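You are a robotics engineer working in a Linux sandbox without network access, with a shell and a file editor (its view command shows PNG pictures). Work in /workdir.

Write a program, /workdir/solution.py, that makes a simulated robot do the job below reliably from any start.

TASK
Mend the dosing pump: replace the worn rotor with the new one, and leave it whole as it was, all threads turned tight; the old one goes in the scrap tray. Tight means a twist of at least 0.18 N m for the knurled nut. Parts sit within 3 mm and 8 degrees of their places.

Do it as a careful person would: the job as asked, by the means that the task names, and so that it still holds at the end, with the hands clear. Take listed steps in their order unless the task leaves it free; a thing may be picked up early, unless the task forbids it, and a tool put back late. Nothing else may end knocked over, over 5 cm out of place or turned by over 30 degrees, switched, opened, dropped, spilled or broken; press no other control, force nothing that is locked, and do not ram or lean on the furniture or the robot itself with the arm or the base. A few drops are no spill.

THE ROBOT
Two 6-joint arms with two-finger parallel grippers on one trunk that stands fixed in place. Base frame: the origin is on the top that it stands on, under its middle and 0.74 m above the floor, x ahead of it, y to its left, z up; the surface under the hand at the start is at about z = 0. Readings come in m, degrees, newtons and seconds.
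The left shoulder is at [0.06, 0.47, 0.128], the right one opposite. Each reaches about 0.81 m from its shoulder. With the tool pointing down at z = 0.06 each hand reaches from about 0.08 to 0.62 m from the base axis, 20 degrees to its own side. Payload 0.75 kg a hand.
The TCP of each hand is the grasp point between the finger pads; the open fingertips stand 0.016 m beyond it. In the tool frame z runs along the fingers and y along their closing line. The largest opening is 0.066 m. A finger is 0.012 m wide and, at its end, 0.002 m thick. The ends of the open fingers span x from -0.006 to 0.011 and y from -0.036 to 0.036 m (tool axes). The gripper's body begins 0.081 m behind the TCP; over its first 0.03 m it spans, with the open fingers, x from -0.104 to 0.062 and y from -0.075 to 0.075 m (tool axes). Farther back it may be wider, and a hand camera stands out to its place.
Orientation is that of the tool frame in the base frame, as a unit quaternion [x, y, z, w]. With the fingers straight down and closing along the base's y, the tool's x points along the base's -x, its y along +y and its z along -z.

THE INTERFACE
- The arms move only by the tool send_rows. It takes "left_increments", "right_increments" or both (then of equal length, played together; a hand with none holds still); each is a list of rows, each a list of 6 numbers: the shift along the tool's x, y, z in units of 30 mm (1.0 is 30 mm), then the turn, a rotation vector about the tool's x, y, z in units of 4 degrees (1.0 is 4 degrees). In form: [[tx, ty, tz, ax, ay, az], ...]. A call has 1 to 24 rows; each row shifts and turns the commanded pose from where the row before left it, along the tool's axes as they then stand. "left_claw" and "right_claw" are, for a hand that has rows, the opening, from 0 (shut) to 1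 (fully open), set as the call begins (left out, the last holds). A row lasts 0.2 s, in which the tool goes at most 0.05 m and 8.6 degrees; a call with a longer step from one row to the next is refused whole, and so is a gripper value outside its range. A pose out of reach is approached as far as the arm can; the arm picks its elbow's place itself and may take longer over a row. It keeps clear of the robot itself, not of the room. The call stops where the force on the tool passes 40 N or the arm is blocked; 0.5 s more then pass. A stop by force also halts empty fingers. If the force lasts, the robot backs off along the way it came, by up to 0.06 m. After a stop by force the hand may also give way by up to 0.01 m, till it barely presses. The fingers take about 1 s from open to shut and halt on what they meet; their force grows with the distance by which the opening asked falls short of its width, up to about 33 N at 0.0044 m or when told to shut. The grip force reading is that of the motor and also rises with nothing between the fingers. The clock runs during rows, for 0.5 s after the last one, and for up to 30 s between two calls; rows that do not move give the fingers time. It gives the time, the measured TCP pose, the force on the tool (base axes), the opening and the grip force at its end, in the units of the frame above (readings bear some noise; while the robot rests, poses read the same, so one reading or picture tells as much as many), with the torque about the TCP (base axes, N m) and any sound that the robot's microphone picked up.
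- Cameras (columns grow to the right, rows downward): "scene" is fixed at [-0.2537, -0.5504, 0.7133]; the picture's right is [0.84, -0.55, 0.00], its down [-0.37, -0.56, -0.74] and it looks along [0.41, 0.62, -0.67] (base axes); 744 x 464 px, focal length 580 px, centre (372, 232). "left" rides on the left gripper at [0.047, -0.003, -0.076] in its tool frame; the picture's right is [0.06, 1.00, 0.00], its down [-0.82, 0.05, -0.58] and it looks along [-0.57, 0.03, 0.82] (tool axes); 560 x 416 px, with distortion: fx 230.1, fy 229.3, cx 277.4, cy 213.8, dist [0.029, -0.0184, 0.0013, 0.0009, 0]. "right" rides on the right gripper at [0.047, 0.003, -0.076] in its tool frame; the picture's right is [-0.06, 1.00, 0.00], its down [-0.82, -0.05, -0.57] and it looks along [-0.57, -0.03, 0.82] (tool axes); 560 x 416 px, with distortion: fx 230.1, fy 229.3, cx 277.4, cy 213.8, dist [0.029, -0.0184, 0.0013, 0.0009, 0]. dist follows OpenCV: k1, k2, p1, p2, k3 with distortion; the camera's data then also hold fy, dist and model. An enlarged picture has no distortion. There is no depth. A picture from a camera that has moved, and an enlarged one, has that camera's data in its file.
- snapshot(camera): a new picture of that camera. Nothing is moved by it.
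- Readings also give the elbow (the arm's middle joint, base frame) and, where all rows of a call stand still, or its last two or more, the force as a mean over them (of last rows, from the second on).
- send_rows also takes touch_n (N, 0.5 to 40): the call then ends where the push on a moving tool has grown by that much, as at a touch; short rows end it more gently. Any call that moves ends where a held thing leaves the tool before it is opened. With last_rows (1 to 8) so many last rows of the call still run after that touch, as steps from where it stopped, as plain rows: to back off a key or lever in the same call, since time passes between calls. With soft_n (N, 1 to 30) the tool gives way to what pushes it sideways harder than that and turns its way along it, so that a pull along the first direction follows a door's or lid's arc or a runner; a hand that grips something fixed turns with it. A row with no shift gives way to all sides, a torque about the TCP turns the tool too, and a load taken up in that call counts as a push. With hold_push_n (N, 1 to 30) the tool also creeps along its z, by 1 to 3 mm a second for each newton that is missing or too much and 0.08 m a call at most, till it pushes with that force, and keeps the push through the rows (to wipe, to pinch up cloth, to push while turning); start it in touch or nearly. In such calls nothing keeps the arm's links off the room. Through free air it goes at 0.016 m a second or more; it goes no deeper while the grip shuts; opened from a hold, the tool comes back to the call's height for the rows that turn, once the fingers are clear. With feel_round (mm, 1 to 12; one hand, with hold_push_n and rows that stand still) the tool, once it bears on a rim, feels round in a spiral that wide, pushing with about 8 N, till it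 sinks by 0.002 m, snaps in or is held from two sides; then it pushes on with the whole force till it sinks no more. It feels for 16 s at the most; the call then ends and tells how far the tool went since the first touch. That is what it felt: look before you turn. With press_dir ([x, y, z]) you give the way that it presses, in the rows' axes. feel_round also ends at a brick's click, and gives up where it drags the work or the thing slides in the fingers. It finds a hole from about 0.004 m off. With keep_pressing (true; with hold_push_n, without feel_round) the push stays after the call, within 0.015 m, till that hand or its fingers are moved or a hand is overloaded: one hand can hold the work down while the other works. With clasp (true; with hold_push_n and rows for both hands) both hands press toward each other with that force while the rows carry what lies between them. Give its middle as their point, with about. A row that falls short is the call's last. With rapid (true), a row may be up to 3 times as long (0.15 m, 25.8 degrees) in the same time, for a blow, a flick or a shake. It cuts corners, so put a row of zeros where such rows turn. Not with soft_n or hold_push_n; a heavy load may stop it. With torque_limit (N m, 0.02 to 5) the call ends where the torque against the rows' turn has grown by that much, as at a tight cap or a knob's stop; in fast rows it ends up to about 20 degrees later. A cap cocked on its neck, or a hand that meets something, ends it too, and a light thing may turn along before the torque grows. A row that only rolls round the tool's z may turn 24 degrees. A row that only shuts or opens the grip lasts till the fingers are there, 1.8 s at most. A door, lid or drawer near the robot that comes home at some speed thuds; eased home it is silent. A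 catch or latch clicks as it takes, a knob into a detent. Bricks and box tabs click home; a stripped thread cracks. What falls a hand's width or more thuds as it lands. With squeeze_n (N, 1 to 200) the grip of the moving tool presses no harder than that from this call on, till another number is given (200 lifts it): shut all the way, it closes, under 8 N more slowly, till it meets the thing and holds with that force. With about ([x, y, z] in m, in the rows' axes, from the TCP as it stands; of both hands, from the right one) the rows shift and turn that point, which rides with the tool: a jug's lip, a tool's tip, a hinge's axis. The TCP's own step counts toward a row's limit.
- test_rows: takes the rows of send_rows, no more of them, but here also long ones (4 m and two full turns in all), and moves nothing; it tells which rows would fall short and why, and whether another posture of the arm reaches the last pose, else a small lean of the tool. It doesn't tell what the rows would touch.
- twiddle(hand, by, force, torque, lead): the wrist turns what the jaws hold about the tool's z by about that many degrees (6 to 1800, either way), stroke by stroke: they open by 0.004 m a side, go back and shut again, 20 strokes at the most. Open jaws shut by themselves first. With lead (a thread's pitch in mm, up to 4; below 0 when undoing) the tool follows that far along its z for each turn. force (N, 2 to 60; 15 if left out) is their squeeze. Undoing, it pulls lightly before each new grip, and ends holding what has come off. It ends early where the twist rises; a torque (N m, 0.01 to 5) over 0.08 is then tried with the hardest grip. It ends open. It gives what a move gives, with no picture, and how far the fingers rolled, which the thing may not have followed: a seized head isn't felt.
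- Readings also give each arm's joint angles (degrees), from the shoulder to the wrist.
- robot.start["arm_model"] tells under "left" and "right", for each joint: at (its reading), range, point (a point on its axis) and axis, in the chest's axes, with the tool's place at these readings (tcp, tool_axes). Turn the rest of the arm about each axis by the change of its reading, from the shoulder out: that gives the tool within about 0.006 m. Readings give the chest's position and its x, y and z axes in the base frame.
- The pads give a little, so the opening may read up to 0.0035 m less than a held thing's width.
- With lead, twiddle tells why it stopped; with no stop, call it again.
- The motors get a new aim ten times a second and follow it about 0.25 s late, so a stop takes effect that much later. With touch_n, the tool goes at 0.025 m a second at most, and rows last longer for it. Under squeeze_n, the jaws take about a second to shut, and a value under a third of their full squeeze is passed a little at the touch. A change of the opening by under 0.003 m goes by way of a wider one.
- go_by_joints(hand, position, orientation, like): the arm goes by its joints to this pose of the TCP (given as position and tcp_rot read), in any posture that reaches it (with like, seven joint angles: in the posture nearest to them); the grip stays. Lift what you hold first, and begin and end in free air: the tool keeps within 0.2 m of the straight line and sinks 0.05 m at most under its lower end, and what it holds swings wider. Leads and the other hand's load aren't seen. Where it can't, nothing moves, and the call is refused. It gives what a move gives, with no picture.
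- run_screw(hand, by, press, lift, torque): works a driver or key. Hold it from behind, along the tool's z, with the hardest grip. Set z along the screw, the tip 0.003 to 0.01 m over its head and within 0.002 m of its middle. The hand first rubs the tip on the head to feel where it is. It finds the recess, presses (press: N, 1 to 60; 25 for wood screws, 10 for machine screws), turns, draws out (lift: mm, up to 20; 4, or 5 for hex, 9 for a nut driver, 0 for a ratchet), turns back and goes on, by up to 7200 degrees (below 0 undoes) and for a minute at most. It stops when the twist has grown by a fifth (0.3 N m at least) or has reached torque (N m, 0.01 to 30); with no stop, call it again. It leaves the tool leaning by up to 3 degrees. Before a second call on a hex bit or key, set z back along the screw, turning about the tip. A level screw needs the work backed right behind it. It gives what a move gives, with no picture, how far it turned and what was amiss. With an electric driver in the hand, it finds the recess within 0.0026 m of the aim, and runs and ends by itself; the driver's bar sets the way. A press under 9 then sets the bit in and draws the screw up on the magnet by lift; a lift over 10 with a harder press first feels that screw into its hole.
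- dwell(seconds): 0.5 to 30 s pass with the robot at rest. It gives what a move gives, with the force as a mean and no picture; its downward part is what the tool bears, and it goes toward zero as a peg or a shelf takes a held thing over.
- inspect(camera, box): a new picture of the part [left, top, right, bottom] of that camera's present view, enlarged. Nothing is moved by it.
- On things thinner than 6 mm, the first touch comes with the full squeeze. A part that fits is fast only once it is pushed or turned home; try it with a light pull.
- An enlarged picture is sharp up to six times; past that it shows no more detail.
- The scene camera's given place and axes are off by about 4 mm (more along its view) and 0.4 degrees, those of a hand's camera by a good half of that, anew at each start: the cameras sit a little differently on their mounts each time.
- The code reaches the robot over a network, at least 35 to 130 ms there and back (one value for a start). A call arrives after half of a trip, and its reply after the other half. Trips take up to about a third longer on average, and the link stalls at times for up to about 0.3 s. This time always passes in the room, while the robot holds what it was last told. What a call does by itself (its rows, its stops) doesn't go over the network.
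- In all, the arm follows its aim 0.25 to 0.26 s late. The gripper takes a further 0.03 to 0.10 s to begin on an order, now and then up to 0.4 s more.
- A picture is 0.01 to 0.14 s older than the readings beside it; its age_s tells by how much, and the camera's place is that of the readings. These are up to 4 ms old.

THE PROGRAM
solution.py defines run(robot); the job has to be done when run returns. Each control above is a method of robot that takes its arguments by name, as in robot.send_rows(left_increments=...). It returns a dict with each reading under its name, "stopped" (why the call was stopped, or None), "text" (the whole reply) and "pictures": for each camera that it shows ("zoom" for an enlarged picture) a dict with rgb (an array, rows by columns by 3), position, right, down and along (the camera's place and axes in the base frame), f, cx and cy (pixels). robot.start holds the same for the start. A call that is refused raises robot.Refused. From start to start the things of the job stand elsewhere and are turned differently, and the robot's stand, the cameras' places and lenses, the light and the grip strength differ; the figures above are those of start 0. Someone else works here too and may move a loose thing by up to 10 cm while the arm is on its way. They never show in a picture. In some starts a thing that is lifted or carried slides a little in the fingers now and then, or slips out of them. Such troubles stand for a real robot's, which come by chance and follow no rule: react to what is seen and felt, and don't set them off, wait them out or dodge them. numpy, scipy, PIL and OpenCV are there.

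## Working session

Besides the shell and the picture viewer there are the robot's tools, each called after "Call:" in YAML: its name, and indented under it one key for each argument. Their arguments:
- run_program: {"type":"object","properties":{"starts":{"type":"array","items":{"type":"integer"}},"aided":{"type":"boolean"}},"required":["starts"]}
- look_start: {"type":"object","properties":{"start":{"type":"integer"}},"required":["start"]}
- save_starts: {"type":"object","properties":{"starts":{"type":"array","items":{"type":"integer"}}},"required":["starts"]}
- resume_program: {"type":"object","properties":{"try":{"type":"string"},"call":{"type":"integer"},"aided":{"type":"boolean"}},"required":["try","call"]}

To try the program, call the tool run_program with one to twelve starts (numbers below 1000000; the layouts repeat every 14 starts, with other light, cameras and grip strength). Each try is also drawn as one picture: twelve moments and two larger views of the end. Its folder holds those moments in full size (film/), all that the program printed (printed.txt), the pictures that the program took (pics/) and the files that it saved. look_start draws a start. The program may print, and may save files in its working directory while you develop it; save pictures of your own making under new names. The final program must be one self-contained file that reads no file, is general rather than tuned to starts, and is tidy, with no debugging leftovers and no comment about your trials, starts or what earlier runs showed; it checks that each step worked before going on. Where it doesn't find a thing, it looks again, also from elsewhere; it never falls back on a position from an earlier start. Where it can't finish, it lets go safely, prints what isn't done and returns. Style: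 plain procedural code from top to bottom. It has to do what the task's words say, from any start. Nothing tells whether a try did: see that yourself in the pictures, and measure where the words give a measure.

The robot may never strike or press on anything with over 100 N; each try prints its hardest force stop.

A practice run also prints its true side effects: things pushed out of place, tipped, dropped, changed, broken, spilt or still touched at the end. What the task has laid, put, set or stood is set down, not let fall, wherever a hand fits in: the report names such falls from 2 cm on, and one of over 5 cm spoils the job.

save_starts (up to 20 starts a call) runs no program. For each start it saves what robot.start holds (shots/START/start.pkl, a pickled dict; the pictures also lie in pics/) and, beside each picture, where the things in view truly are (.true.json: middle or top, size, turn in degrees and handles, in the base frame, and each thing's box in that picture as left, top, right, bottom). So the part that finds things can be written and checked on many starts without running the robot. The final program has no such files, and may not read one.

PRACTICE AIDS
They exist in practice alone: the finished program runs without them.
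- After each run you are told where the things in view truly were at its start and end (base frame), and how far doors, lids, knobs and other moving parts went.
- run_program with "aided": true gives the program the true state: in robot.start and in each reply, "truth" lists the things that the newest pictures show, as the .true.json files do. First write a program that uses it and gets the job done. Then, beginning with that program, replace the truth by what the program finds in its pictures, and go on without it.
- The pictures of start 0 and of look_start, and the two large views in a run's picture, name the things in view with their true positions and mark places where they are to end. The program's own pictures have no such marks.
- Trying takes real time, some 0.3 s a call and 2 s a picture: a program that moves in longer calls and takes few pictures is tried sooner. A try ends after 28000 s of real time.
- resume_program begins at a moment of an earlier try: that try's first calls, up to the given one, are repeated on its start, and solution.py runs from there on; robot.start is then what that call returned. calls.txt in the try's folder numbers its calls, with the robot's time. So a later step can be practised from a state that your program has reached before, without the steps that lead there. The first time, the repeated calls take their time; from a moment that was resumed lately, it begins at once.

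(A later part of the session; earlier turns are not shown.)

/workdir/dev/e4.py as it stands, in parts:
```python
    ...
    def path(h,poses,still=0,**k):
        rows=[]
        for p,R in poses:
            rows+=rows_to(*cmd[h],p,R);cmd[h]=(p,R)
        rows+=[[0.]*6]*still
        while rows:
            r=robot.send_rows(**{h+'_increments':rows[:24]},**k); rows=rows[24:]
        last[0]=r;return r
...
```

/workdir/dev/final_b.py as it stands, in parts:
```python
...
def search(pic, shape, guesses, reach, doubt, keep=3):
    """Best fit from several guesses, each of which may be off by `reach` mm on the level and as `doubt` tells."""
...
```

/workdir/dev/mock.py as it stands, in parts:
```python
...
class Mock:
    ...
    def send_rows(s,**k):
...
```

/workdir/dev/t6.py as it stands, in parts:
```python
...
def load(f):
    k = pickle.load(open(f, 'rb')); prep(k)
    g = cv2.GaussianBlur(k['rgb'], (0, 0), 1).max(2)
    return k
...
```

Call:
run_program:
  starts: [712,713,714,715,716,717,718,719,720,721,722,723]

```text
start 712: the program ran to its end; ended at 1111 s after 584 calls; force stops 0; side effects: none; picture: runs/039_start712/film.png
truly, at the start (base frame, m): dosing pump middle [0.12, 0.039, 0.05], turned 91.0 degrees; new rotor middle [0.122, -0.251, 0.02], turned 137.0 degrees; pump cover middle [0.12, 0.039, 0.094], turned 91.0 degrees; knurled nut middle [0.12, -0.007, 0.104], turned 91.0 degrees; worn rotor middle [0.12, 0.039, 0.082], turned 91.0 degrees; scrap tray top [0.12, 0.231, 0.004], turned 90.0 degrees; scrap tray middle [0.12, 0.231, 0.015], turned 90.0 degrees; spares tray middle [0.129, -0.247, 0.007], turned 71.0 degrees
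truly, at the end (base frame, m): dosing pump middle [0.12, 0.039, 0.05], turned 92.0 degrees; new rotor middle [0.121, 0.039, 0.082], turned 92.0 degrees; pump cover middle [0.12, 0.038, 0.094], turned 92.0 degrees; knurled nut middle [0.122, -0.007, 0.104], turned 46.0 degrees; knurled nut middle [0.119, 0.084, 0.104], turned 44.0 degrees; worn rotor middle [0.125, 0.23, 0.02], turned 88.0 degrees; scrap tray top [0.12, 0.231, 0.004], turned 90.0 degrees; scrap tray middle [0.12, 0.231, 0.015], turned 90.0 degrees

start 713: the program ran to its end; ended at 1057 s after 506 calls; force stops 0; side effects: none; picture: runs/039_start713/film.png
truly, at the start (base frame, m): dosing pump middle [0.13, 0.016, 0.05], turned -86.0 degrees; new rotor middle [0.084, 0.215, 0.02], turned -177.0 degrees; pump cover middle [0.13, 0.016, 0.094], turned -86.0 degrees; knurled nut middle [0.126, 0.062, 0.104], turned -86.0 degrees; knurled nut middle [0.133, -0.03, 0.104], turned -86.0 degrees; worn rotor middle [0.13, 0.016, 0.082], turned -86.0 degrees; scrap tray top [0.163, -0.269, 0.004], turned -92.0 degrees; dosing pump leaflet middle [0.376, -0.095, 0.133], turned -91.0 degrees; scrap tray middle [0.163, -0.269, 0.015], turned -92.0 degrees; spares tray middle [0.148, 0.277, 0.007], turned -84.0 degrees
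truly, at the end (base frame, m): dosing pump middle [0.13, 0.017, 0.05], turned -85.0 degrees; new rotor middle [0.131, 0.017, 0.082], turned -85.0 degrees; pump cover middle [0.129, 0.018, 0.094], turned -86.0 degrees; knurled nut middle [0.126, 0.063, 0.104], turned -149.0 degrees; knurled nut middle [0.134, -0.029, 0.104], turned -129.0 degrees; worn rotor middle [0.162, -0.27, 0.02], turned 177.0 degrees; scrap tray top [0.163, -0.269, 0.004], turned -92.0 degrees; spares tray middle [0.148, 0.277, 0.007], turned -84.0 degrees; scrap tray middle [0.163, -0.269, 0.015], turned -92.0 degrees; dosing pump leaflet middle [0.376, -0.095, 0.133], turned -91.0 degrees

start 714: the program ran to its end; ended at 1112 s after 524 calls; force stops 0; side effects: none; picture: runs/039_start714/film.png
truly, at the start (base frame, m): dosing pump middle [0.133, 0.001, 0.05], turned -91.0 degrees; new rotor middle [0.183, 0.191, 0.02], turned -15.0 degrees; pump cover middle [0.133, 0.001, 0.094], turned -91.0 degrees; knurled nut middle [0.134, 0.047, 0.104], turned -91.0 degrees; knurled nut middle [0.133, -0.045, 0.104], turned -91.0 degrees; worn rotor middle [0.133, 0.001, 0.082], turned -91.0 degrees; scrap tray top [0.11, -0.239, 0.004], turned -113.0 degrees; dosing pump leaflet middle [0.373, -0.095, 0.133], turned -93.0 degrees; scrap tray middle [0.11, -0.239, 0.015], turned -113.0 degrees; spares tray middle [0.123, 0.287, 0.007], turned -98.0 degrees
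truly, at the end (base frame, m): dosing pump middle [0.132, 0.002, 0.05], turned -91.0 degrees; new rotor middle [0.133, 0.002, 0.082], turned -91.0 degrees; pump cover middle [0.132, 0.002, 0.094], turned -91.0 degrees; knurled nut middle [0.133, 0.048, 0.104], turned -138.0 degrees; knurled nut middle [0.132, -0.044, 0.104], turned -134.0 degrees; worn rotor middle [0.104, -0.239, 0.02], turned -115.0 degrees; scrap tray top [0.11, -0.239, 0.004], turned -113.0 degrees; spares tray middle [0.123, 0.287, 0.007], turned -98.0 degrees; scrap tray middle [0.11, -0.239, 0.015], turned -113.0 degrees; dosing pump leaflet middle [0.373, -0.095, 0.133], turned -93.0 degrees

start 715: the program ran to its end; ended at 1132 s after 523 calls; force stops 0; side effects: none; picture: runs/039_start715/film.png
truly, at the start (base frame, m): dosing pump middle [0.16, 0.123, 0.05], turned -86.0 degrees; new rotor middle [0.063, 0.103, 0.016], turned -84.0 degrees; pump cover middle [0.16, 0.123, 0.094], turned -86.0 degrees; knurled nut middle [0.157, 0.169, 0.104], turned -86.0 degrees; knurled nut middle [0.164, 0.077, 0.104], turned -86.0 degrees; worn rotor middle [0.16, 0.123, 0.082], turned -86.0 degrees; scrap tray top [0.147, -0.176, 0.004], turned -104.0 degrees; spares tray middle [0.25, 0.378, 0.007], turned -67.0 degrees; scrap tray middle [0.147, -0.176, 0.015], turned -104.0 degrees
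truly, at the end (base frame, m): dosing pump middle [0.156, 0.126, 0.05], turned -88.0 degrees; new rotor middle [0.156, 0.126, 0.082], turned -90.0 degrees; pump cover middle [0.155, 0.126, 0.094], turned -88.0 degrees; knurled nut middle [0.155, 0.172, 0.104], turned -45.0 degrees; knurled nut middle [0.157, 0.08, 0.104], turned -166.0 degrees; worn rotor middle [0.144, -0.184, 0.02], turned 75.0 degrees; scrap tray top [0.147, -0.176, 0.004], turned -104.0 degrees; spares tray middle [0.25, 0.378, 0.007], turned -67.0 degrees; scrap tray middle [0.147, -0.176, 0.015], turned -104.0 degrees

start 716: the program ran to its end; ended at 1115 s after 547 calls; force stops 0; side effects: none; picture: runs/039_start716/film.png
truly, at the start (base frame, m): dosing pump middle [0.155, 0.002, 0.05], turned -87.0 degrees; new rotor middle [0.13, 0.276, 0.02], turned -150.0 degrees; pump cover middle [0.155, 0.002, 0.094], turned -87.0 degrees; knurled nut middle [0.153, 0.048, 0.104], turned -87.0 degrees; knurled nut middle [0.158, -0.044, 0.104], turned -87.0 degrees; worn rotor middle [0.155, 0.002, 0.082], turned -87.0 degrees; scrap tray top [0.163, -0.218, 0.004], turned -108.0 degrees; dosing pump leaflet middle [0.394, -0.037, 0.133], turned -91.0 degrees; scrap tray middle [0.163, -0.218, 0.015], turned -108.0 degrees; spares tray middle [0.109, 0.272, 0.007], turned -99.0 degrees
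truly, at the end (base frame, m): dosing pump middle [0.156, 0.007, 0.05], turned -85.0 degrees; new rotor middle [0.156, 0.006, 0.082], turned -86.0 degrees; pump cover middle [0.156, 0.007, 0.094], turned -85.0 degrees; knurled nut middle [0.152, 0.053, 0.104], turned 174.0 degrees; knurled nut middle [0.159, -0.039, 0.104], turned -139.0 degrees; worn rotor middle [0.156, -0.222, 0.02], turned -108.0 degrees; scrap tray top [0.163, -0.217, 0.004], turned -108.0 degrees; spares tray middle [0.109, 0.272, 0.007], turned -99.0 degrees; scrap tray middle [0.163, -0.217, 0.015], turned -108.0 degrees

start 717: the program ran to its end; ended at 1061 s after 510 calls; force stops 0; side effects: none; picture: runs/039_start717/film.png
truly, at the start (base frame, m): dosing pump middle [0.162, 0.021, 0.05], turned 76.0 degrees; new rotor middle [0.141, -0.222, 0.02], turned 77.0 degrees; pump cover middle [0.162, 0.021, 0.094], turned 76.0 degrees; knurled nut middle [0.151, -0.023, 0.104], turned 76.0 degrees; knurled nut middle [0.174, 0.066, 0.104], turned 76.0 degrees; worn rotor middle [0.162, 0.021, 0.082], turned 76.0 degrees; scrap tray top [0.081, 0.266, 0.004], turned 100.0 degrees; scrap tray middle [0.081, 0.266, 0.015], turned 100.0 degrees; spares tray middle [0.088, -0.266, 0.007], turned 104.0 degrees
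truly, at the end (base frame, m): dosing pump middle [0.162, 0.022, 0.05], turned 76.0 degrees; new rotor middle [0.162, 0.022, 0.082], turned 76.0 degrees; pump cover middle [0.163, 0.022, 0.094], turned 76.0 degrees; knurled nut middle [0.151, -0.023, 0.104], turned 32.0 degrees; knurled nut middle [0.173, 0.066, 0.104], turned 23.0 degrees; worn rotor middle [0.084, 0.268, 0.02], turned 100.0 degrees; scrap tray top [0.081, 0.266, 0.004], turned 100.0 degrees; spares tray middle [0.088, -0.266, 0.007], turned 104.0 degrees; scrap tray middle [0.081, 0.266, 0.015], turned 100.0 degrees

start 718: the program ran to its end; ended at 1098 s after 525 calls; force stops 0; side effects: none; picture: runs/039_start718/film.png
truly, at the start (base frame, m): dosing pump middle [0.165, -0.005, 0.05], turned -91.0 degrees; new rotor middle [0.183, 0.173, 0.02], turned 94.0 degrees; pump cover middle [0.165, -0.005, 0.094], turned -91.0 degrees; knurled nut middle [0.166, 0.041, 0.104], turned -91.0 degrees; knurled nut middle [0.165, -0.051, 0.104], turned -91.0 degrees; worn rotor middle [0.165, -0.005, 0.082], turned -91.0 degrees; scrap tray top [0.154, -0.222, 0.004], turned -89.0 degrees; dosing pump leaflet middle [0.408, -0.062, 0.133], turned -96.0 degrees; scrap tray middle [0.154, -0.222, 0.015], turned -89.0 degrees; spares tray middle [0.156, 0.247, 0.007], turned -96.0 degrees
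truly, at the end (base frame, m): dosing pump middle [0.168, -0.004, 0.05], turned -89.0 degrees; new rotor middle [0.168, -0.004, 0.082], turned 91.0 degrees; pump cover middle [0.167, -0.004, 0.094], turned -89.0 degrees; knurled nut middle [0.167, 0.042, 0.104], turned -105.0 degrees; knurled nut middle [0.169, -0.05, 0.104], turned -145.0 degrees; worn rotor middle [0.159, -0.226, 0.02], turned -177.0 degrees; scrap tray top [0.154, -0.222, 0.004], turned -89.0 degrees; spares tray middle [0.156, 0.247, 0.007], turned -96.0 degrees; scrap tray middle [0.154, -0.222, 0.015], turned -89.0 degrees

start 719: the program ran to its end; ended at 1064 s after 490 calls; force stops 0; side effects: none; picture: runs/039_start719/film.png
truly, at the start (base frame, m): dosing pump middle [0.153, 0.001, 0.05], turned -72.0 degrees; new rotor middle [0.147, 0.226, 0.02], turned -155.0 degrees; pump cover middle [0.153, 0.001, 0.094], turned -72.0 degrees; knurled nut middle [0.139, 0.045, 0.104], turned -72.0 degrees; knurled nut middle [0.168, -0.043, 0.104], turned -72.0 degrees; worn rotor middle [0.153, 0.001, 0.082], turned -72.0 degrees; scrap tray top [0.128, -0.257, 0.004], turned -79.0 degrees; dosing pump leaflet middle [0.39, -0.09, 0.133], turned -78.0 degrees; scrap tray middle [0.128, -0.257, 0.015], turned -79.0 degrees; spares tray middle [0.081, 0.257, 0.007], turned -93.0 degrees
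truly, at the end (base frame, m): dosing pump middle [0.153, 0.001, 0.05], turned -72.0 degrees; new rotor middle [0.153, 0.001, 0.082], turned 107.0 degrees; pump cover middle [0.154, 0.0, 0.094], turned -72.0 degrees; knurled nut middle [0.139, 0.045, 0.104], turned -118.0 degrees; knurled nut middle [0.167, -0.043, 0.104], turned -131.0 degrees; worn rotor middle [0.126, -0.259, 0.02], turned -170.0 degrees; scrap tray top [0.128, -0.257, 0.004], turned -79.0 degrees; scrap tray middle [0.128, -0.257, 0.015], turned -79.0 degrees; spares tray middle [0.081, 0.257, 0.007], turned -93.0 degrees

start 720: the program ran to its end; ended at 1049 s after 511 calls; force stops 0; side effects: none; picture: runs/039_start720/film.png
truly, at the start (base frame, m): dosing pump middle [0.118, -0.117, 0.05], turned -92.0 degrees; new rotor middle [0.139, 0.131, 0.02], turned 121.0 degrees; pump cover middle [0.118, -0.117, 0.094], turned -92.0 degrees; knurled nut middle [0.12, -0.071, 0.104], turned -92.0 degrees; knurled nut middle [0.117, -0.163, 0.104], turned -92.0 degrees; worn rotor middle [0.118, -0.117, 0.082], turned -92.0 degrees; scrap tray top [0.243, -0.354, 0.004], turned -118.0 degrees; scrap tray middle [0.243, -0.354, 0.015], turned -118.0 degrees
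truly, at the end (base frame, m): dosing pump middle [0.119, -0.119, 0.05], turned -93.0 degrees; new rotor middle [0.119, -0.119, 0.082], turned 88.0 degrees; pump cover middle [0.117, -0.119, 0.094], turned -93.0 degrees; knurled nut middle [0.121, -0.073, 0.104], turned 175.0 degrees; knurled nut middle [0.116, -0.165, 0.104], turned -135.0 degrees; worn rotor middle [0.242, -0.358, 0.02], turned -118.0 degrees; scrap tray top [0.243, -0.354, 0.004], turned -118.0 degrees; scrap tray middle [0.243, -0.354, 0.015], turned -118.0 degrees

start 721: the program ran to its end; ended at 1147 s after 525 calls; force stops 0; side effects: none; picture: runs/039_start721/film.png
truly, at the start (base frame, m): dosing pump middle [0.15, 0.032, 0.05], turned -80.0 degrees; new rotor middle [0.178, 0.308, 0.02], turned -164.0 degrees; pump cover middle [0.15, 0.032, 0.094], turned -80.0 degrees; knurled nut middle [0.141, 0.077, 0.104], turned -80.0 degrees; knurled nut middle [0.158, -0.014, 0.104], turned -80.0 degrees; worn rotor middle [0.15, 0.032, 0.082], turned -80.0 degrees; scrap tray top [0.18, -0.251, 0.004], turned -97.0 degrees; dosing pump leaflet middle [0.404, -0.022, 0.133], turned -83.0 degrees; spares tray middle [0.148, 0.256, 0.007], turned -83.0 degrees; scrap tray middle [0.18, -0.251, 0.015], turned -97.0 degrees
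truly, at the end (base frame, m): dosing pump middle [0.149, 0.033, 0.05], turned -80.0 degrees; new rotor middle [0.149, 0.032, 0.082], turned 100.0 degrees; pump cover middle [0.149, 0.032, 0.094], turned -79.0 degrees; knurled nut middle [0.141, 0.078, 0.104], turned -127.0 degrees; knurled nut middle [0.158, -0.012, 0.104], turned -122.0 degrees; worn rotor middle [0.183, -0.256, 0.02], turned -96.0 degrees; scrap tray top [0.18, -0.251, 0.004], turned -97.0 degrees; scrap tray middle [0.18, -0.251, 0.015], turned -97.0 degrees

start 722: the program ran to its end; ended at 1312 s after 610 calls; force stops 0; side effects: none; picture: runs/039_start722/film.png
truly, at the start (base frame, m): dosing pump middle [0.163, -0.018, 0.05], turned -114.0 degrees; new rotor middle [0.174, 0.333, 0.02], turned 113.0 degrees; pump cover middle [0.163, -0.018, 0.094], turned -114.0 degrees; knurled nut middle [0.182, 0.024, 0.104], turned -114.0 degrees; knurled nut middle [0.144, -0.06, 0.104], turned -114.0 degrees; worn rotor middle [0.163, -0.018, 0.082], turned -114.0 degrees; scrap tray top [0.076, -0.226, 0.004], turned -82.0 degrees; dosing pump leaflet middle [0.411, 0.053, 0.133], turned -94.0 degrees; spares tray middle [0.144, 0.253, 0.007], turned -69.0 degrees; scrap tray middle [0.076, -0.226, 0.015], turned -82.0 degrees
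truly, at the end (base frame, m): dosing pump middle [0.162, -0.016, 0.05], turned -112.0 degrees; new rotor middle [0.163, -0.015, 0.082], turned 67.0 degrees; pump cover middle [0.163, -0.015, 0.094], turned -112.0 degrees; knurled nut middle [0.18, 0.027, 0.104], turned -154.0 degrees; knurled nut middle [0.145, -0.058, 0.104], turned -160.0 degrees; worn rotor middle [0.072, -0.226, 0.02], turned -81.0 degrees; scrap tray top [0.076, -0.226, 0.004], turned -82.0 degrees; spares tray middle [0.144, 0.253, 0.007], turned -69.0 degrees; scrap tray middle [0.076, -0.226, 0.015], turned -82.0 degrees

start 723: the program ran to its end; ended at 1226 s after 579 calls; force stops 0; side effects: none; picture: runs/039_start723/film.png
truly, at the start (base frame, m): dosing pump middle [0.134, 0.008, 0.05], turned -97.0 degrees; new rotor middle [0.066, 0.209, 0.02], turned 95.0 degrees; pump cover middle [0.134, 0.008, 0.094], turned -97.0 degrees; knurled nut middle [0.139, 0.054, 0.104], turned -97.0 degrees; knurled nut middle [0.128, -0.038, 0.104], turned -97.0 degrees; worn rotor middle [0.134, 0.008, 0.082], turned -97.0 degrees; scrap tray top [0.176, -0.238, 0.004], turned -90.0 degrees; dosing pump leaflet middle [0.395, 0.041, 0.133], turned -87.0 degrees; scrap tray middle [0.176, -0.238, 0.015], turned -90.0 degrees; spares tray middle [0.095, 0.279, 0.007], turned -68.0 degrees
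truly, at the end (base frame, m): dosing pump middle [0.135, 0.008, 0.05], turned -97.0 degrees; new rotor middle [0.135, 0.008, 0.082], turned 83.0 degrees; pump cover middle [0.135, 0.009, 0.094], turned -97.0 degrees; knurled nut middle [0.14, 0.054, 0.104], turned -145.0 degrees; knurled nut middle [0.13, -0.038, 0.104], turned -88.0 degrees; worn rotor middle [0.18, -0.242, 0.02], turned -89.0 degrees; scrap tray top [0.176, -0.238, 0.004], turned -90.0 degrees; scrap tray middle [0.176, -0.238, 0.015], turned -90.0 degrees; spares tray middle [0.095, 0.279, 0.007], turned -68.0 degrees
```

```bash
cd /workdir; ls runs/039_start723 runs/038_start208; cat runs/039_start7*/printed.txt | head; tail -60 runs/039_start723/calls.txt | cut -c1-260
```

```text
runs/038_start208:
calls.txt
ck0.pkl
ck1.pkl
ck2.pkl
ck3.pkl
ck4.pkl
ck5.pkl
ck6.pkl
ck7.pkl
ck8.pkl
ck9.pkl
film
film.png
log.txt
o
pics
printed.txt
solution.py

runs/039_start723:
calls.txt
film
film.png
pics
printed.txt
solution.py
520 1109.6 s send_rows
521 1109.7 s inspect
522 1114.0 s send_rows
523 1114.8 s send_rows
524 1115.7 s send_rows
525 1116.6 s send_rows
526 1120.8 s send_rows
527 1124.7 s send_rows
528 1124.8 s inspect
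529 1129.0 s send_rows
530 1129.9 s send_rows
531 1130.7 s send_rows
532 1131.5 s send_rows
533 1135.7 s send_rows
534 1139.5 s send_rows
535 1139.7 s inspect
536 1144.3 s send_rows
537 1145.3 s send_rows
538 1146.1 s send_rows
539 1147.0 s send_rows
540 1151.2 s send_rows
541 1155.0 s send_rows
542 1155.1 s inspect
543 1158.9 s send_rows
544 1159.7 s send_rows
545 1160.6 s send_rows
546 1164.8 s send_rows
547 1168.8 s send_rows
548 1168.9 s inspect
549 1173.3 s send_rows
550 1174.2 s send_rows
551 1178.0 s send_rows
552 1181.4 s send_rows
553 1181.5 s inspect
554 1186.4 s send_rows
555 1187.3 s send_rows
556 1189.1 s send_rows
557 1190.1 s send_rows
558 1191.3 s send_rows
559 1192.5 s send_rows
560 1193.6 s send_rows
561 1194.7 s send_rows
562 1195.5 s send_rows
563 1196.5 s send_rows
564 1197.5 s send_rows
565 1198.5 s send_rows
566 1199.5 s send_rows
567 1200.6 s send_rows
568 1204.5 s send_rows
569 1204.6 s inspect
570 1210.6 s send_rows
571 1211.4 s send_rows
572 1213.0 s send_rows
573 1214.6 s send_rows
574 1214.7 s inspect
575 1218.0 s inspect
576 1224.2 s send_rows
577 1225.0 s send_rows
578 1225.9 s send_rows
579 1226.0 s inspect
```

```bash
cd /workdir; cat dev/dbg.py; cat dev/lg.sh
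```

```text
# ---------------------------------------------------------------- DEV ONLY
import json, pickle, time, os, sys, traceback
np.set_printoptions(precision=1, suppress=True, linewidth=200)
D = Record(calls=0, n=0, reply=None, t0=time.time(), depth=0, log=open('log.txt', 'w'), last={}, step=0, resume=None, first=0, stop=99, cell=None, pics=0, piccall=0, clock=0)
TRUE = {'pump': 'dosing pump', 'leaflet': 'dosing pump leaflet', 'cover': 'pump cover', 'nut': 'knurled nut'}
def log(*a): print(f'#{D.calls} {D.clock:.0f}s', ' ' * D.depth, *a, file=D.log, flush=True)
def say(*a): log(*a); print(f'#{D.calls} {D.clock:.0f}s', *a, flush=True)
def fmt(T): return 'None' if T is None else f'[{T[0,3]:.1f} {T[1,3]:.1f} {T[2,3]:.1f} y{yaw_of(T):.1f} t{min(tilt_of(T),180-tilt_of(T)):.1f}]'
def note_truth(r):
    for name in {t['name'] for t in r.get('truth') or []}:
        now = [t for t in r['truth'] if t['name'] == name and 'centre' in t]
        for t in now:
            old = D.last.setdefault(name, [])
            k = min(range(len(old)), key=lambda k: norm(np.subtract(old[k]['centre'], t['centre'])), default=None)
            d = 9 if k is None else norm(np.subtract(old[k]['centre'], t['centre']))
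            if len(old) < len(now) and d > 0.01: old.append(t); continue
            if name in ('dosing pump', 'dosing pump leaflet', 'scrap tray', 'spares tray') and (d > 0.0025 or abs(t['yaw'] - old[k]['yaw']) > 2):
                say('TRUTH MOVED', name, old[k]['centre'], old[k]['yaw'], '->', t['centre'], t['yaw'])
            old[k] = t
def off(thing, pose=None):
    pose = pose_of(thing) if pose is None else pose
    now = [t for t in D.reply.get('truth') or [] if t['name'] == TRUE.get(thing.name, thing.name) and 'centre' in t]
    if not now or pose is None: return ''
    c = apply(pose, np.array([0, 0, thing.shape.corners[:, 2].max() / 2]))
    t = min(now, key=lambda t: norm(np.array(t['centre']) * 1000 - c)); s = thing.symmetry if thing.name != 'pump' else 360
    return f'off{c - np.array(t["centre"]) * 1000} {(yaw_of(pose) - t["yaw"] + s / 2) % s - s / 2:.0f}' + (f' TRUE TILT {t["tilt"]}' if t['tilt'] > 2 else '')
class Spy:
    def __init__(s, robot): s.r = robot; s.start = robot.start; s.Refused = robot.Refused; D.reply = robot.start; note_truth(robot.start)
    def borrow(s):
        shot = pickle.load(open('/workdir/shots/0/start.pkl', 'rb')); k = D.resume.split('start')[1].split('/')[0]
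        pics = {c: {**json.load(open(f'{os.path.dirname(D.resume)}/pics/000_{c}.json')), 'rgb': shot['pictures'][c]['rgb']} for c in ('scene', 'left', 'right')}
        s.start = {**shot, **s.start, 'pictures': pics}; return s
    def __getattr__(s, name):
        def f(**k):
            try: r = getattr(s.r, name)(**k)
            except s.Refused as e: say('REFUSED', name, str(e)[:300]); raise
            D.calls += 1; D.reply = r; D.clock = r.get("clock", D.clock)
            if r.get('pictures'): note_truth(r); D.pics += 1; D.piccall = D.calls
            extra = [l[:200] for l in r['text'].split('\n') if l and not l.startswith(('left_', 'right_', 'chest', 'clock', 'left joints', 'right joints', 'stops so far'))]
            if name == 'send_rows':
                h = 'left' if 'left_increments' in k else 'right'
                log('.', h[0], len(k[h + '_increments']), {a: round(b, 2) for a, b in k.items() if 'incr' not in a} or '', 'pos', np.array(r[h + '_position']) * 1000, 'q', np.array(r[h + '_joint angles']), 'F', np.array(r[h + '_wrist_force']),
                    f"Mz {r[h + '_moment'][2]:.2f} o {r[h + '_opening'] * 1000:.1f}", [e for e in extra if not e.startswith('All ')] or '')
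                if (r.get('stopped') and 'touch_n' not in k) or any('sound' in e.lower() or 'heard' in e.lower() for e in extra): say('STOP', h, [e[:110] for e in extra])
            return r
        return f
def overlay(pic, shape, pose, tag):
    im = (255 * (pic.rgb / 255) ** 0.8).astype(np.uint8).copy()
    for u in pixels(pic, outline(pic, shape, pose, 5)[0]).round().astype(int): im[u[1], u[0]] = (255, 0, 0); im[u[1], u[0] + 1] = (255, 0, 0)
    cv2.putText(im, f'{D.calls} {tag}', (4, 14), 0, 0.5, (0, 255, 0), 1)
    D.n += 1; os.makedirs('o', exist_ok=True); cv2.imwrite(f'o/{D.calls:04d}_{D.n:03d}.jpg', im[..., ::-1], [1, 88])
_search = search
def search(pic, shape, guesses, reach, doubt, keep=3):
    f = _search(pic, shape, guesses, reach, doubt, keep); D.found = f
    thing = min((t for t in D.cell.things if t.shape is shape), key=lambda t: gap(pose_of(t), f.pose) if (t.on or t).pose is not None else 50, default=None)
    name = thing.name if thing else 'foot' if shape is TRUNK_FOOT else 'fingers'
    overlay(pic, shape, f.pose, f'{name} {f.score:.2f}')
    pickle.dump(dict(n=D.pics, call=D.piccall, name=name, pose=pic.pose, f=pic.f, centre=pic.centre, hiders=pic.hiders, guesses=guesses, reach=reach, doubt=doubt, keep=keep, found=vars(f), truth=D.reply.get('truth')), open(f'o/{D.calls:04d}_{D.n:03d}.pkl', 'wb'))
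    d = untwist(inv(guesses[0]) @ f.pose)
    log(f'see {name} {f.score:.2f}/{f.share:.2f}', fmt(f.pose), 'moved', d[:3], np.degrees(d[3:]), off(thing, f.pose) if thing else '')
    return f
def brief(x):
    if isinstance(x, Record): return getattr(x, 'name', 'cell' if hasattr(x, 'robot') else fmt(getattr(x, 'pose', None)))
    if isinstance(x, np.ndarray): return fmt(x) if x.shape == (4, 4) else str(x) if x.size < 7 else '..'
    if isinstance(x, float): return f'{x:.2f}'
    if isinstance(x, (list, tuple)): return '(' + ' '.join(brief(y) for y in x[:4]) + ')'
    return '' if callable(x) else str(x)
def traced(name, after=None, before=True):
    f = globals().get(name)
    if f is None: return
    def g(*a, **k):
        if before: log('>', name, *[brief(x) for x in a if not hasattr(x, 'robot')])
        D.depth += 1
        try: r = f(*a, **k)
        finally: D.depth -= 1
        if after: log('<', name, after(r, *a))
        return r
    g.__name__ = name; globals()[name] = g
for n in 'calibrate take put_down insert check_seated unscrew tighten travel get_clear find_again find_at_seat find_pump_again park mount'.split(): traced(n)
traced('bring', lambda r, *a: brief(r))
traced('has_tint', lambda r, *a: r, False)
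traced('find', lambda r, cell, t, *a: f'{r} {fmt(t.pose)}')
traced('measure_hand', lambda r, h, *a: f'{r} err {np.degrees(h.error[:6])} {h.error[6:]} pump {fmt(h.cell.pump.pose)} {off(h.cell.pump)}', False)
traced('measure_mount', lambda r, h: f'{r} {h.mount[:3, 3]}', False)
traced('check_grasp', lambda r, h: f'grasp {untwist(h.part.pose @ h.grip.pose) * [1, 1, 1, 57.3, 57.3, 57.3]}', False)
traced('settle', lambda r, h, g, *a: f'miss {untwist(inv(g) @ h.pose) * [1, 1, 1, 57.3, 57.3, 57.3]}', False)
traced('move', lambda r, h, g, *a: f'{fmt(h.pose)} for {fmt(g)}' + (f' part {fmt(pose_of(h.part))}' if h.part else ''), False)
traced('stroke', lambda r, h, n, *a: f'{r * 360:.0f} deg z {n.pose[2, 3]:.2f} twist {h.twist:.2f} wrist {wrist_angle(h):.0f}', False)
traced('go_to_nut', lambda r, *a: brief(r))
def save_state(cell):
    ref = lambda x: None if x is None else [k for k, t in enumerate(cell.things + cell.hands) if t is x][0]
    plain = lambda r: {k: v for k, v in vars(r).items() if isinstance(v, (np.ndarray, bool, int, float, type(None)))}
    pickle.dump(([(plain(t), ref(t.on)) for t in cell.things], [(plain(h), ref(h.part), h.grip) for h in cell.hands], D.calls, D.step, cell.scene.pose, cell.blocked), open(f'ck{D.step}.pkl', 'wb'))
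def load_state(cell, path):
    things, hands, D.calls, D.first, *more = pickle.load(open(path, 'rb'))
    if more: cell.scene.pose, cell.blocked = more
    every = cell.things + cell.hands
    for t, (v, on) in zip(cell.things, things): t.pose = v['pose']; t.on = None if on is None else every[on]
    for h, (v, part, grip) in zip(cell.hands, hands): vars(h).update(v); h.part = None if part is None else every[part]; h.grip = grip; note(h, cell.robot.start); h.aim = h.q
_persist = persist
class Enough(BaseException): pass
def persist(cell, step, *details):
    D.cell = cell; trouble = None
    if D.step == 0 and D.resume: load_state(cell, D.resume)
    if D.step >= D.stop: raise Enough
    if D.step >= D.first:
        save_state(cell); say(f'STEP {D.step}', step.__name__, brief(details[0]) if details else '', f'real {time.time() - D.t0:.0f}')
        if D.step in D.before: D.before[D.step](cell)
        trouble = _persist(cell, step, *details)
    D.step += 1
    return trouble
D.before = {}
def trouble_init(s, *a):
    Exception.__init__(s, *a)
    say('TROUBLE', *a, '@', ' '.join(f.name for f in traceback.extract_stack()[:-1] if f.name not in ('g', 'run', 'persist', '<module>') and 'solution' in f.filename))
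    if 'truth' in D.cell.robot.start:
        r = D.cell.robot.snapshot(camera='scene'); log('TRUTH', [(t['name'], t['centre'], t['yaw'], t['tilt']) for t in r['truth'] if 'centre' in t])
Trouble.__init__ = trouble_init
_run = run
def run(robot):
    try: _run(Spy(robot).borrow() if D.resume else Spy(robot))
    except Enough: pass
    say(f'END pics {D.pics} real {time.time() - D.t0:.0f}')
#!/bin/bash
# lg.sh run from to [pattern-to-drop]
awk -F'[# ]' -v a=$2 -v b=$3 '$2>=a && $2<=b' /workdir/runs/$1/log.txt | grep -v "${4:- \. [lr] \|< move\|measure_hand}" | sed 's/  */ /g; s/\[ /[/g' | cut -c1-${W:-150}
```

```bash
cd /workdir; cat > dev/an13.py <<'E'
import glob,pickle,re,sys,os,numpy as np
for run in sorted(glob.glob('runs/03[568]_start*')):
    log=open(run+'/log.txt').read().split('\n')
    files=sorted(glob.glob(run+'/o/*.pkl'))
    byc={}
    for f in files: byc[int(os.path.basename(f)[:4])]=f
    def truth(call,after=True):
        ks=[k for k in sorted(byc) if k>=call] if after else [k for k in sorted(byc,reverse=True) if k<=call]
        return pickle.load(open(byc[ks[0]],'rb'))['truth']
    tight=[i for i,l in enumerate(log) if '> tighten' in l]
    out=[]
    for i in tight:
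        c0=int(log[i].split()[0][1:])
        j=next((j for j in range(i,len(log)) if '> check_seated' in log[j] or 'TROUBLE' in log[j]),None)
        c1=int(log[j].split()[0][1:])
        st=[re.search(r'stroke (\d+) deg z ([\d.]+) twist ([-\d.]+)',l) for l in log[i:j]]
        st=[(int(m[1]),float(m[3])) for m in st if m]
        def rel(T):
            p=[t for t in T if t['name']=='dosing pump' and 'centre' in t][0]
            ns=[t for t in T if t['name']=='knurled nut' and 'centre' in t and t['centre'][2]>0.09]
            o=[]
            for n in ns:
                d=np.subtract(n['centre'],p['centre'])[:2]@[np.cos(np.radians(p['yaw'])),np.sin(np.radians(p['yaw']))]
                o.append((int(np.sign(d)),round((n['yaw']-p['yaw']+180)%360-180),round(n['centre'][2]*1000,1)))
            return dict((a,(b,c)) for a,b,c in o)
        side=1 if len(out)==0 else -1
        a,b=rel(truth(c0,False)),rel(truth(c1))
        out.append(f"{a.get(side)}->{b.get(side)} tot {sum(s[0] for s in st)} tw {[s[1] for s in st[-5:]]}")
    print(run[5:],' | '.join(out))
E
python3 dev/an13.py
```

```text
035_start168 (-96, 110.0)->(-119, 104.0) tot 2190 tw [0.05, 0.04, 0.01, 0.18, 0.33] | (-25, 110.0)->(-52, 104.0) tot 2193 tw [0.05, 0.03, 0.14, 0.27, 0.34]
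035_start169 (-47, 110.0)->(-81, 104.0) tot 2197 tw [0.07, 0.18, 0.19, 0.34, 0.48] | (-11, 110.0)->(-58, 104.0) tot 2219 tw [-0.04, 0.0, 0.16, 0.09, 0.4]
035_start170 (-16, 110.0)->(-47, 104.0) tot 2197 tw [0.09, 0.16, 0.22, 0.27, 0.47] | (-16, 110.0)->(-39, 104.0) tot 2190 tw [0.02, 0.01, 0.12, 0.18, 0.33]
035_start171 (-17, 110.0)->(-51, 104.0) tot 2200 tw [0.06, 0.14, 0.23, 0.32, 0.38] | (80, 110.0)->(53, 104.0) tot 2190 tw [0.04, 0.05, 0.14, 0.26, 0.35]
035_start172 (-30, 110.0)->(-71, 104.0) tot 2208 tw [0.02, 0.06, 0.21, 0.31, 0.41] | (-12, 110.0)->(-43, 104.0) tot 2198 tw [0.03, 0.16, 0.21, 0.32, 0.42]
035_start173 (-19, 110.0)->(-47, 104.0) tot 2191 tw [0.04, 0.03, 0.17, 0.28, 0.35] | (-11, 110.0)->(-39, 104.0) tot 2190 tw [0.07, 0.03, 0.16, 0.24, 0.35]
035_start174 (-15, 110.0)->(-41, 104.0) tot 2191 tw [0.01, -0.02, 0.11, 0.29, 0.37] | (-12, 110.0)->(-44, 104.0) tot 2197 tw [0.14, 0.19, 0.24, 0.31, 0.43]
035_start177 (-18, 110.0)->(-47, 104.0) tot 2198 tw [0.06, 0.16, 0.22, 0.28, 0.36] | (-18, 110.0)->(-52, 104.0) tot 2199 tw [0.09, 0.11, 0.22, 0.3, 0.44]
035_start178 (-14, 110.0)->(-46, 104.0) tot 2199 tw [0.02, 0.11, 0.16, 0.28, 0.43] | (-18, 110.0)->(-43, 104.0) tot 2194 tw [0.04, 0.04, 0.13, 0.23, 0.32]
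035_start179 (-29, 110.0)->(-116, 104.0) tot 2259 tw [0.06, 0.14, 0.2, 0.31, 0.41] | (-16, 110.0)->(-35, 104.0) tot 2182 tw [0.04, 0.02, 0.13, 0.16, 0.32]
035_start180 (161, 110.0)->(137, 104.0) tot 2190 tw [0.04, -0.02, 0.01, 0.21, 0.32] | (-29, 110.0)->(-66, 104.0) tot 2209 tw [0.07, -0.01, 0.09, 0.2, 0.35]
035_start181 (-18, 110.0)->(-62, 104.0) tot 2209 tw [0.05, 0.06, 0.08, 0.08, 0.42] | (-12, 110.0)->(-45, 104.0) tot 2199 tw [0.01, 0.17, 0.25, 0.3, 0.49]
036_start182 (-14, 110.0)->(-41, 104.0) tot 2191 tw [0.02, 0.09, 0.18, 0.23, 0.33] | (-16, 110.0)->(-66, 104.0) tot 2222 tw [0.02, 0.14, 0.22, 0.29, 0.43]
036_start183 (-44, 110.0)->(-101, 104.0) tot 2225 tw [0.06, 0.09, 0.2, 0.27, 0.55] | (-14, 110.0)->(-49, 104.0) tot 2198 tw [-0.02, 0.06, 0.26, 0.3, 0.43]
036_start185 (-15, 110.0)->(-45, 104.0) tot 2198 tw [0.03, 0.11, 0.2, 0.28, 0.39] | (76, 110.0)->(-1, 104.0) tot 2244 tw [0.01, 0.03, 0.1, 0.32, 0.45]
036_start186 (-15, 110.0)->(-47, 104.0) tot 2206 tw [0.16, 0.13, 0.25, 0.3, 0.4] | (166, 110.0)->(142, 104.0) tot 2198 tw [-0.01, 0.09, 0.13, 0.22, 0.32]
036_start187 (-12, 110.0)->(39, 104.0) tot 2479 tw [0.1, 0.17, 0.18, 0.32, 0.35] | (-75, 110.0)->(-101, 104.0) tot 2197 tw [0.11, 0.05, 0.12, 0.27, 0.38]
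036_start188 (-16, 110.0)->(-44, 104.0) tot 2192 tw [-0.06, -0.01, 0.22, 0.22, 0.36] | (-45, 110.0)->(-73, 104.0) tot 2189 tw [-0.02, -0.01, 0.15, 0.31, 0.42]
036_start189 (-14, 110.0)->(-44, 104.0) tot 2198 tw [0.03, 0.17, 0.21, 0.3, 0.37] | (-133, 110.0)->(-166, 104.0) tot 2198 tw [0.06, 0.1, 0.24, 0.32, 0.43]
036_start190 (-15, 110.0)->(-46, 104.0) tot 2201 tw [0.02, 0.16, 0.19, 0.32, 0.39] | (-13, 110.0)->(-70, 104.0) tot 2224 tw [0.05, 0.07, 0.2, 0.3, 0.39]
036_start191 (-45, 110.0)->(-79, 104.0) tot 2199 tw [0.02, 0.14, 0.25, 0.3, 0.46] | (-12, 110.0)->(-42, 104.0) tot 2201 tw [0.01, 0.19, 0.2, 0.3, 0.38]
036_start192 (-14, 110.0)->(-67, 104.0) tot 2218 tw [0.08, 0.06, 0.07, 0.32, 0.47] | (-15, 110.0)->(-42, 104.0) tot 2190 tw [0.0, 0.0, 0.14, 0.27, 0.39]
036_start193 (-16, 110.0)->(-42, 104.0) tot 2189 tw [0.08, 0.07, 0.18, 0.26, 0.44] | (-15, 110.0)->(-40, 104.0) tot 2188 tw [0.04, -0.01, 0.15, 0.21, 0.36]
036_start194 (-16, 110.0)->(-44, 104.0) tot 2192 tw [0.06, 0.05, 0.16, 0.28, 0.34] | (-15, 110.0)->(-45, 104.0) tot 2262 tw [0.06, -0.01, -0.03, 0.1, 0.4]
038_start195 (-19, 110.0)->(-49, 104.0) tot 2198 tw [0.12, 0.15, 0.22, 0.3, 0.4] | (-51, 110.0)->(-83, 104.0) tot 2197 tw [0.0, 0.08, 0.25, 0.31, 0.43]
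038_start197 (-42, 110.0)->(-112, 104.0) tot 2237 tw [0.03, 0.06, 0.04, 0.04, 0.37] | (16, 110.0)->(-9, 104.0) tot 2189 tw [-0.03, -0.07, -0.06, 0.13, 0.26]
038_start198 (-26, 110.0)->(-56, 104.0) tot 2200 tw [0.0, 0.08, 0.21, 0.32, 0.42] | (-24, 110.0)->(-52, 104.0) tot 2191 tw [0.04, 0.03, 0.23, 0.23, 0.4]
038_start199 (-17, 110.0)->(-51, 104.0) tot 2200 tw [0.01, 0.15, 0.22, 0.3, 0.42] | (-18, 110.0)->(-42, 104.0) tot 2193 tw [0.07, 0.05, 0.14, 0.22, 0.34]
038_start201 (-15, 110.0)->(-64, 104.0) tot 2215 tw [0.0, 0.06, 0.04, 0.33, 0.42] | (-14, 110.0)->(-37, 104.0) tot 2189 tw [0.05, 0.0, 0.07, 0.27, 0.32]
038_start202 (-25, 110.0)->(-60, 104.0) tot 2198 tw [-0.02, 0.1, 0.24, 0.28, 0.41] | (-20, 110.0)->(-55, 104.0) tot 2198 tw [0.01, 0.15, 0.3, 0.32, 0.49]
038_start203 (78, 110.0)->(50, 104.0) tot 2191 tw [0.09, 0.09, 0.07, 0.23, 0.35] | (-14, 110.0)->(-45, 104.0) tot 2199 tw [0.04, 0.13, 0.2, 0.29, 0.38]
038_start204 (-31, 110.0)->(-56, 104.0) tot 2192 tw [-0.01, 0.08, 0.16, 0.26, 0.39] | (-16, 110.0)->(-49, 104.0) tot 2198 tw [0.11, 0.15, 0.22, 0.31, 0.46]
038_start206 (94, 110.0)->(61, 104.0) tot 2207 tw [0.12, 0.11, 0.23, 0.3, 0.41] | (-31, 110.0)->(-116, 104.0) tot 2261 tw [0.05, 0.12, 0.15, 0.22, 0.34]
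038_start208 (-21, 110.0)->(-46, 104.0) tot 2192 tw [-0.03, 0.03, 0.02, 0.24, 0.35] | (-20, 110.0)->(-53, 104.0) tot 2198 tw [0.03, 0.12, 0.21, 0.34, 0.46]
038_start707 (60, 110.0)->(18, 104.0) tot 2207 tw [0.04, 0.11, 0.18, 0.26, 0.36] | (-13, 110.0)->(-37, 104.0) tot 2191 tw [0.03, 0.03, 0.14, 0.24, 0.31]
038_start710 (-15, 110.0)->(-101, 104.0) tot 2253 tw [0.0, 0.06, 0.18, 0.23, 0.35] | (-24, 110.0)->(-47, 104.0) tot 2193 tw [0.05, 0.06, 0.03, 0.25, 0.3]
```

```bash
cd /workdir; python3 - <<'E'
for s in (715,718,723):
    rows=[l.split() for l in open(f'runs/039_start{s}/calls.txt') if l[0].isdigit()]
    rows=[(int(r[0]),float(r[1]),r[3]) for r in rows]
    line=[]
    for (a,ta,_),(b,tb,n) in zip(rows,rows[1:]):
        if b>rows[-1][0]-150: line.append(f"{b}:{'I' if n=='inspect' else round(tb-ta,1)}")
    print(s,' '.join(line)); print()
E
head -3 runs/039_start715/calls.txt; ls runs/039_start715/pics | tail -8
```

```text
715 374:2.9 375:0.8 376:0.8 377:0.9 378:4.2 379:3.8 380:I 381:2.8 382:4.3 383:3.8 384:I 385:3.4 386:4.2 387:3.8 388:I 389:3.2 390:0.8 391:4.2 392:3.9 393:I 394:6.3 395:3.8 396:I 397:3.1 398:4.2 399:3.9 400:I 401:6.2 402:3.4 403:I 404:4.7 405:1.0 406:1.0 407:1.1 408:1.1 409:1.0 410:1.1 411:1.0 412:1.0 413:1.0 414:1.0 415:3.9 416:I 417:4.3 418:1.8 419:0.8 420:0.8 421:1.7 422:1.6 423:I 424:I 425:4.9 426:3.9 427:5.6 428:1.6 429:1.9 430:I 431:I 432:2.8 433:0.9 434:0.8 435:0.9 436:0.9 437:I 438:2.9 439:I 440:3.0 441:2.5 442:1.6 443:I 444:3.4 445:1.9 446:I 447:3.2 448:I 449:I 450:1.8 451:0.8 452:0.9 453:0.9 454:1.6 455:0.9 456:I 457:2.5 458:1.8 459:I 460:I 461:2.7 462:2.2 463:I 464:5.6 465:0.8 466:0.9 467:1.7 468:I 469:5.6 470:4.3 471:3.8 472:I 473:4.8 474:0.9 475:0.8 476:4.5 477:3.8 478:I 479:4.2 480:0.9 481:4.2 482:3.8 483:I 484:4.9 485:4.5 486:4.0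 487:I 488:4.5 489:4.3 490:3.8 491:I 492:4.4 493:4.2 494:3.9 495:I 496:7.6 497:3.4 498:I 499:4.7 500:0.8 501:1.8 502:1.1 503:1.0 504:1.1 505:1.0 506:1.0 507:1.0 508:1.1 509:1.0 510:1.0 511:1.1 512:3.8 513:I 514:5.9 515:0.8 516:0.8 517:1.7 518:1.6 519:I 520:I 521:5.8 522:0.9 523:I

718 376:3.8 377:I 378:7.1 379:3.9 380:I 381:4.6 382:0.8 383:0.7 384:0.8 385:4.2 386:4.1 387:I 388:4.5 389:1.0 390:0.7 391:0.8 392:4.2 393:3.8 394:I 395:4.1 396:3.8 397:3.3 398:I 399:4.3 400:0.7 401:0.8 402:1.7 403:1.0 404:1.0 405:1.0 406:1.0 407:1.0 408:0.9 409:1.0 410:1.0 411:1.0 412:1.1 413:3.8 414:I 415:4.9 416:0.8 417:0.8 418:0.8 419:1.8 420:0.7 421:1.6 422:1.6 423:I 424:I 425:4.1 426:4.1 427:5.8 428:2.8 429:6.6 430:2.4 431:0.7 432:I 433:I 434:2.8 435:0.8 436:0.7 437:0.9 438:I 439:2.3 440:0.8 441:0.9 442:0.7 443:0.8 444:I 445:2.3 446:2.2 447:1.5 448:I 449:4.3 450:4.1 451:I 452:4.0 453:I 454:I 455:1.9 456:0.8 457:0.8 458:0.8 459:1.5 460:0.8 461:0.8 462:0.7 463:0.8 464:I 465:2.6 466:1.8 467:I 468:I 469:2.6 470:2.0 471:I 472:4.0 473:1.6 474:I 475:5.2 476:0.8 477:4.2 478:3.7 479:I 480:5.4 481:0.8 482:4.2 483:3.8 484:I 485:4.8 486:4.1 487:3.7 488:I 489:7.6 490:3.9 491:I 492:8.1 493:3.8 494:I 495:4.7 496:4.1 497:3.8 498:I 499:6.8 500:3.3 501:I 502:4.7 503:1.8 504:1.0 505:1.0 506:1.1 507:0.9 508:1.0 509:0.9 510:1.0 511:0.9 512:1.1 513:0.9 514:3.9 515:I 516:5.5 517:0.8 518:0.7 519:1.6 520:1.6 521:I 522:I 523:6.2 524:0.7 525:I

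723 430:5.4 431:0.9 432:0.9 433:0.8 434:4.2 435:3.8 436:I 437:5.8 438:0.9 439:0.8 440:0.8 441:4.3 442:3.8 443:I 444:5.3 445:4.2 446:3.9 447:I 448:4.6 449:3.8 450:3.4 451:I 452:3.7 453:1.8 454:1.2 455:1.0 456:1.0 457:1.0 458:1.0 459:1.0 460:1.1 461:1.0 462:1.2 463:1.1 464:3.8 465:I 466:5.7 467:0.9 468:0.8 469:1.6 470:1.7 471:I 472:I 473:3.8 474:3.1 475:5.7 476:3.0 477:0.9 478:4.9 479:0.8 480:I 481:I 482:2.7 483:0.8 484:I 485:2.8 486:0.8 487:I 488:2.2 489:2.5 490:1.6 491:I 492:3.0 493:2.0 494:I 495:4.2 496:I 497:I 498:1.9 499:0.8 500:0.9 501:1.6 502:1.3 503:I 504:3.0 505:1.6 506:I 507:I 508:2.9 509:2.2 510:I 511:5.6 512:I 513:5.1 514:4.2 515:4.0 516:I 517:4.9 518:0.9 519:4.2 520:3.8 521:I 522:4.3 523:0.8 524:0.9 525:0.9 526:4.2 527:3.9 528:I 529:4.2 530:0.9 531:0.8 532:0.8 533:4.2 534:3.8 535:I 536:4.6 537:1.0 538:0.8 539:0.9 540:4.2 541:3.8 542:I 543:3.8 544:0.8 545:0.9 546:4.2 547:4.0 548:I 549:4.4 550:0.9 551:3.8 552:3.4 553:I 554:4.9 555:0.9 556:1.8 557:1.0 558:1.2 559:1.2 560:1.1 561:1.1 562:0.8 563:1.0 564:1.0 565:1.0 566:1.0 567:1.1 568:3.9 569:I 570:6.0 571:0.8 572:1.6 573:1.6 574:I 575:I 576:6.2 577:0.8 578:0.9 579:I

1 1.6 s send_rows
2 3.8 s send_rows
3 3.9 s inspect
565_zoom.json
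565_zoom.png
571_zoom.json
571_zoom.png
572_zoom.json
572_zoom.png
575_zoom.json
575_zoom.png
```

```bash
cd /workdir; cat > solution.py <<'E'
def run(robot):
    h = min(('left', 'right'), key=lambda n: robot.start[n + '_position'][2])
    x, y = robot.start[h + '_position'][:2]
    def show(tag, r):
        t = robot.snapshot(camera=h)['truth']
        nuts = [n for n in t if n['name'] == 'knurled nut' and 'centre' in n]
        nut = min(nuts, key=lambda n: abs(n['centre'][0] - x) + abs(n['centre'][1] - y))
        pump = [n for n in t if n['name'] == 'dosing pump' and 'centre' in n]
        print(tag, 'Mz %.2f' % r[h + '_moment'][2], 'wrist', r[h + '_joint angles'][6], 'nut', nut['centre'][1], nut['yaw'], 'pump', pump and pump[0]['yaw'])
    def rows(rs, **k):
        return robot.send_rows(**{h + '_increments': rs}, **k)
    show('open', rows([[0, 0, 0, 0, 0, 1]]))
    show('shut', rows([[0] * 6] * 5, squeeze_n=200, **{h + '_claw': 0.0}))
    for k in range(5):
        show('turn', rows([[0, 0, 0, 0, 0, 0.75]]))
    rows([[0] * 6] * 5, **{h + '_claw': 0.55})
E
```

```text
(no output)
```

Call:
resume_program:
  try: "039_start715"
  call: 517
  aided: true

```text
start 715: the program ran to its end; ended at 1126 s after 15 calls; force stops 0; side effects: none; picture: runs/040_start715/film.png
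truly, at the start (base frame, m): dosing pump middle [0.16, 0.123, 0.05], turned -86.0 degrees; new rotor middle [0.063, 0.103, 0.016], turned -84.0 degrees; pump cover middle [0.16, 0.123, 0.094], turned -86.0 degrees; knurled nut middle [0.157, 0.169, 0.104], turned -86.0 degrees; knurled nut middle [0.164, 0.077, 0.104], turned -86.0 degrees; worn rotor middle [0.16, 0.123, 0.082], turned -86.0 degrees; scrap tray top [0.147, -0.176, 0.004], turned -104.0 degrees; spares tray middle [0.25, 0.378, 0.007], turned -67.0 degrees; scrap tray middle [0.147, -0.176, 0.015], turned -104.0 degrees
truly, at the end (base frame, m): dosing pump middle [0.155, 0.126, 0.05], turned -89.0 degrees; new rotor middle [0.155, 0.126, 0.082], turned -90.0 degrees; pump cover middle [0.155, 0.126, 0.094], turned -88.0 degrees; knurled nut middle [0.154, 0.172, 0.104], turned -34.0 degrees; knurled nut middle [0.156, 0.08, 0.104], turned -171.0 degrees; worn rotor middle [0.142, -0.186, 0.02], turned 75.0 degrees; scrap tray top [0.147, -0.176, 0.004], turned -104.0 degrees; spares tray middle [0.25, 0.378, 0.007], turned -67.0 degrees; dosing pump leaflet middle [0.364, -0.024, 0.133], turned -89.0 degrees; scrap tray middle [0.147, -0.176, 0.015], turned -104.0 degrees
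open Mz -0.01 wrist 109.2 nut 0.172 -29.0 pump -89.0
shut Mz -0.01 wrist 109.3 nut 0.172 -29.0 pump -89.0
turn Mz 0.23 wrist 108.2 nut 0.172 -29.0 pump -89.0
turn Mz 0.35 wrist 106.0 nut 0.172 -29.0 pump -89.0
turn Mz 0.34 wrist 102.9 nut 0.172 -31.0 pump -89.0
turn Mz 0.40 wrist 100.0 nut 0.172 -32.0 pump -89.0
turn Mz 0.53 wrist 97.5 nut 0.172 -34.0 pump -89.0
```

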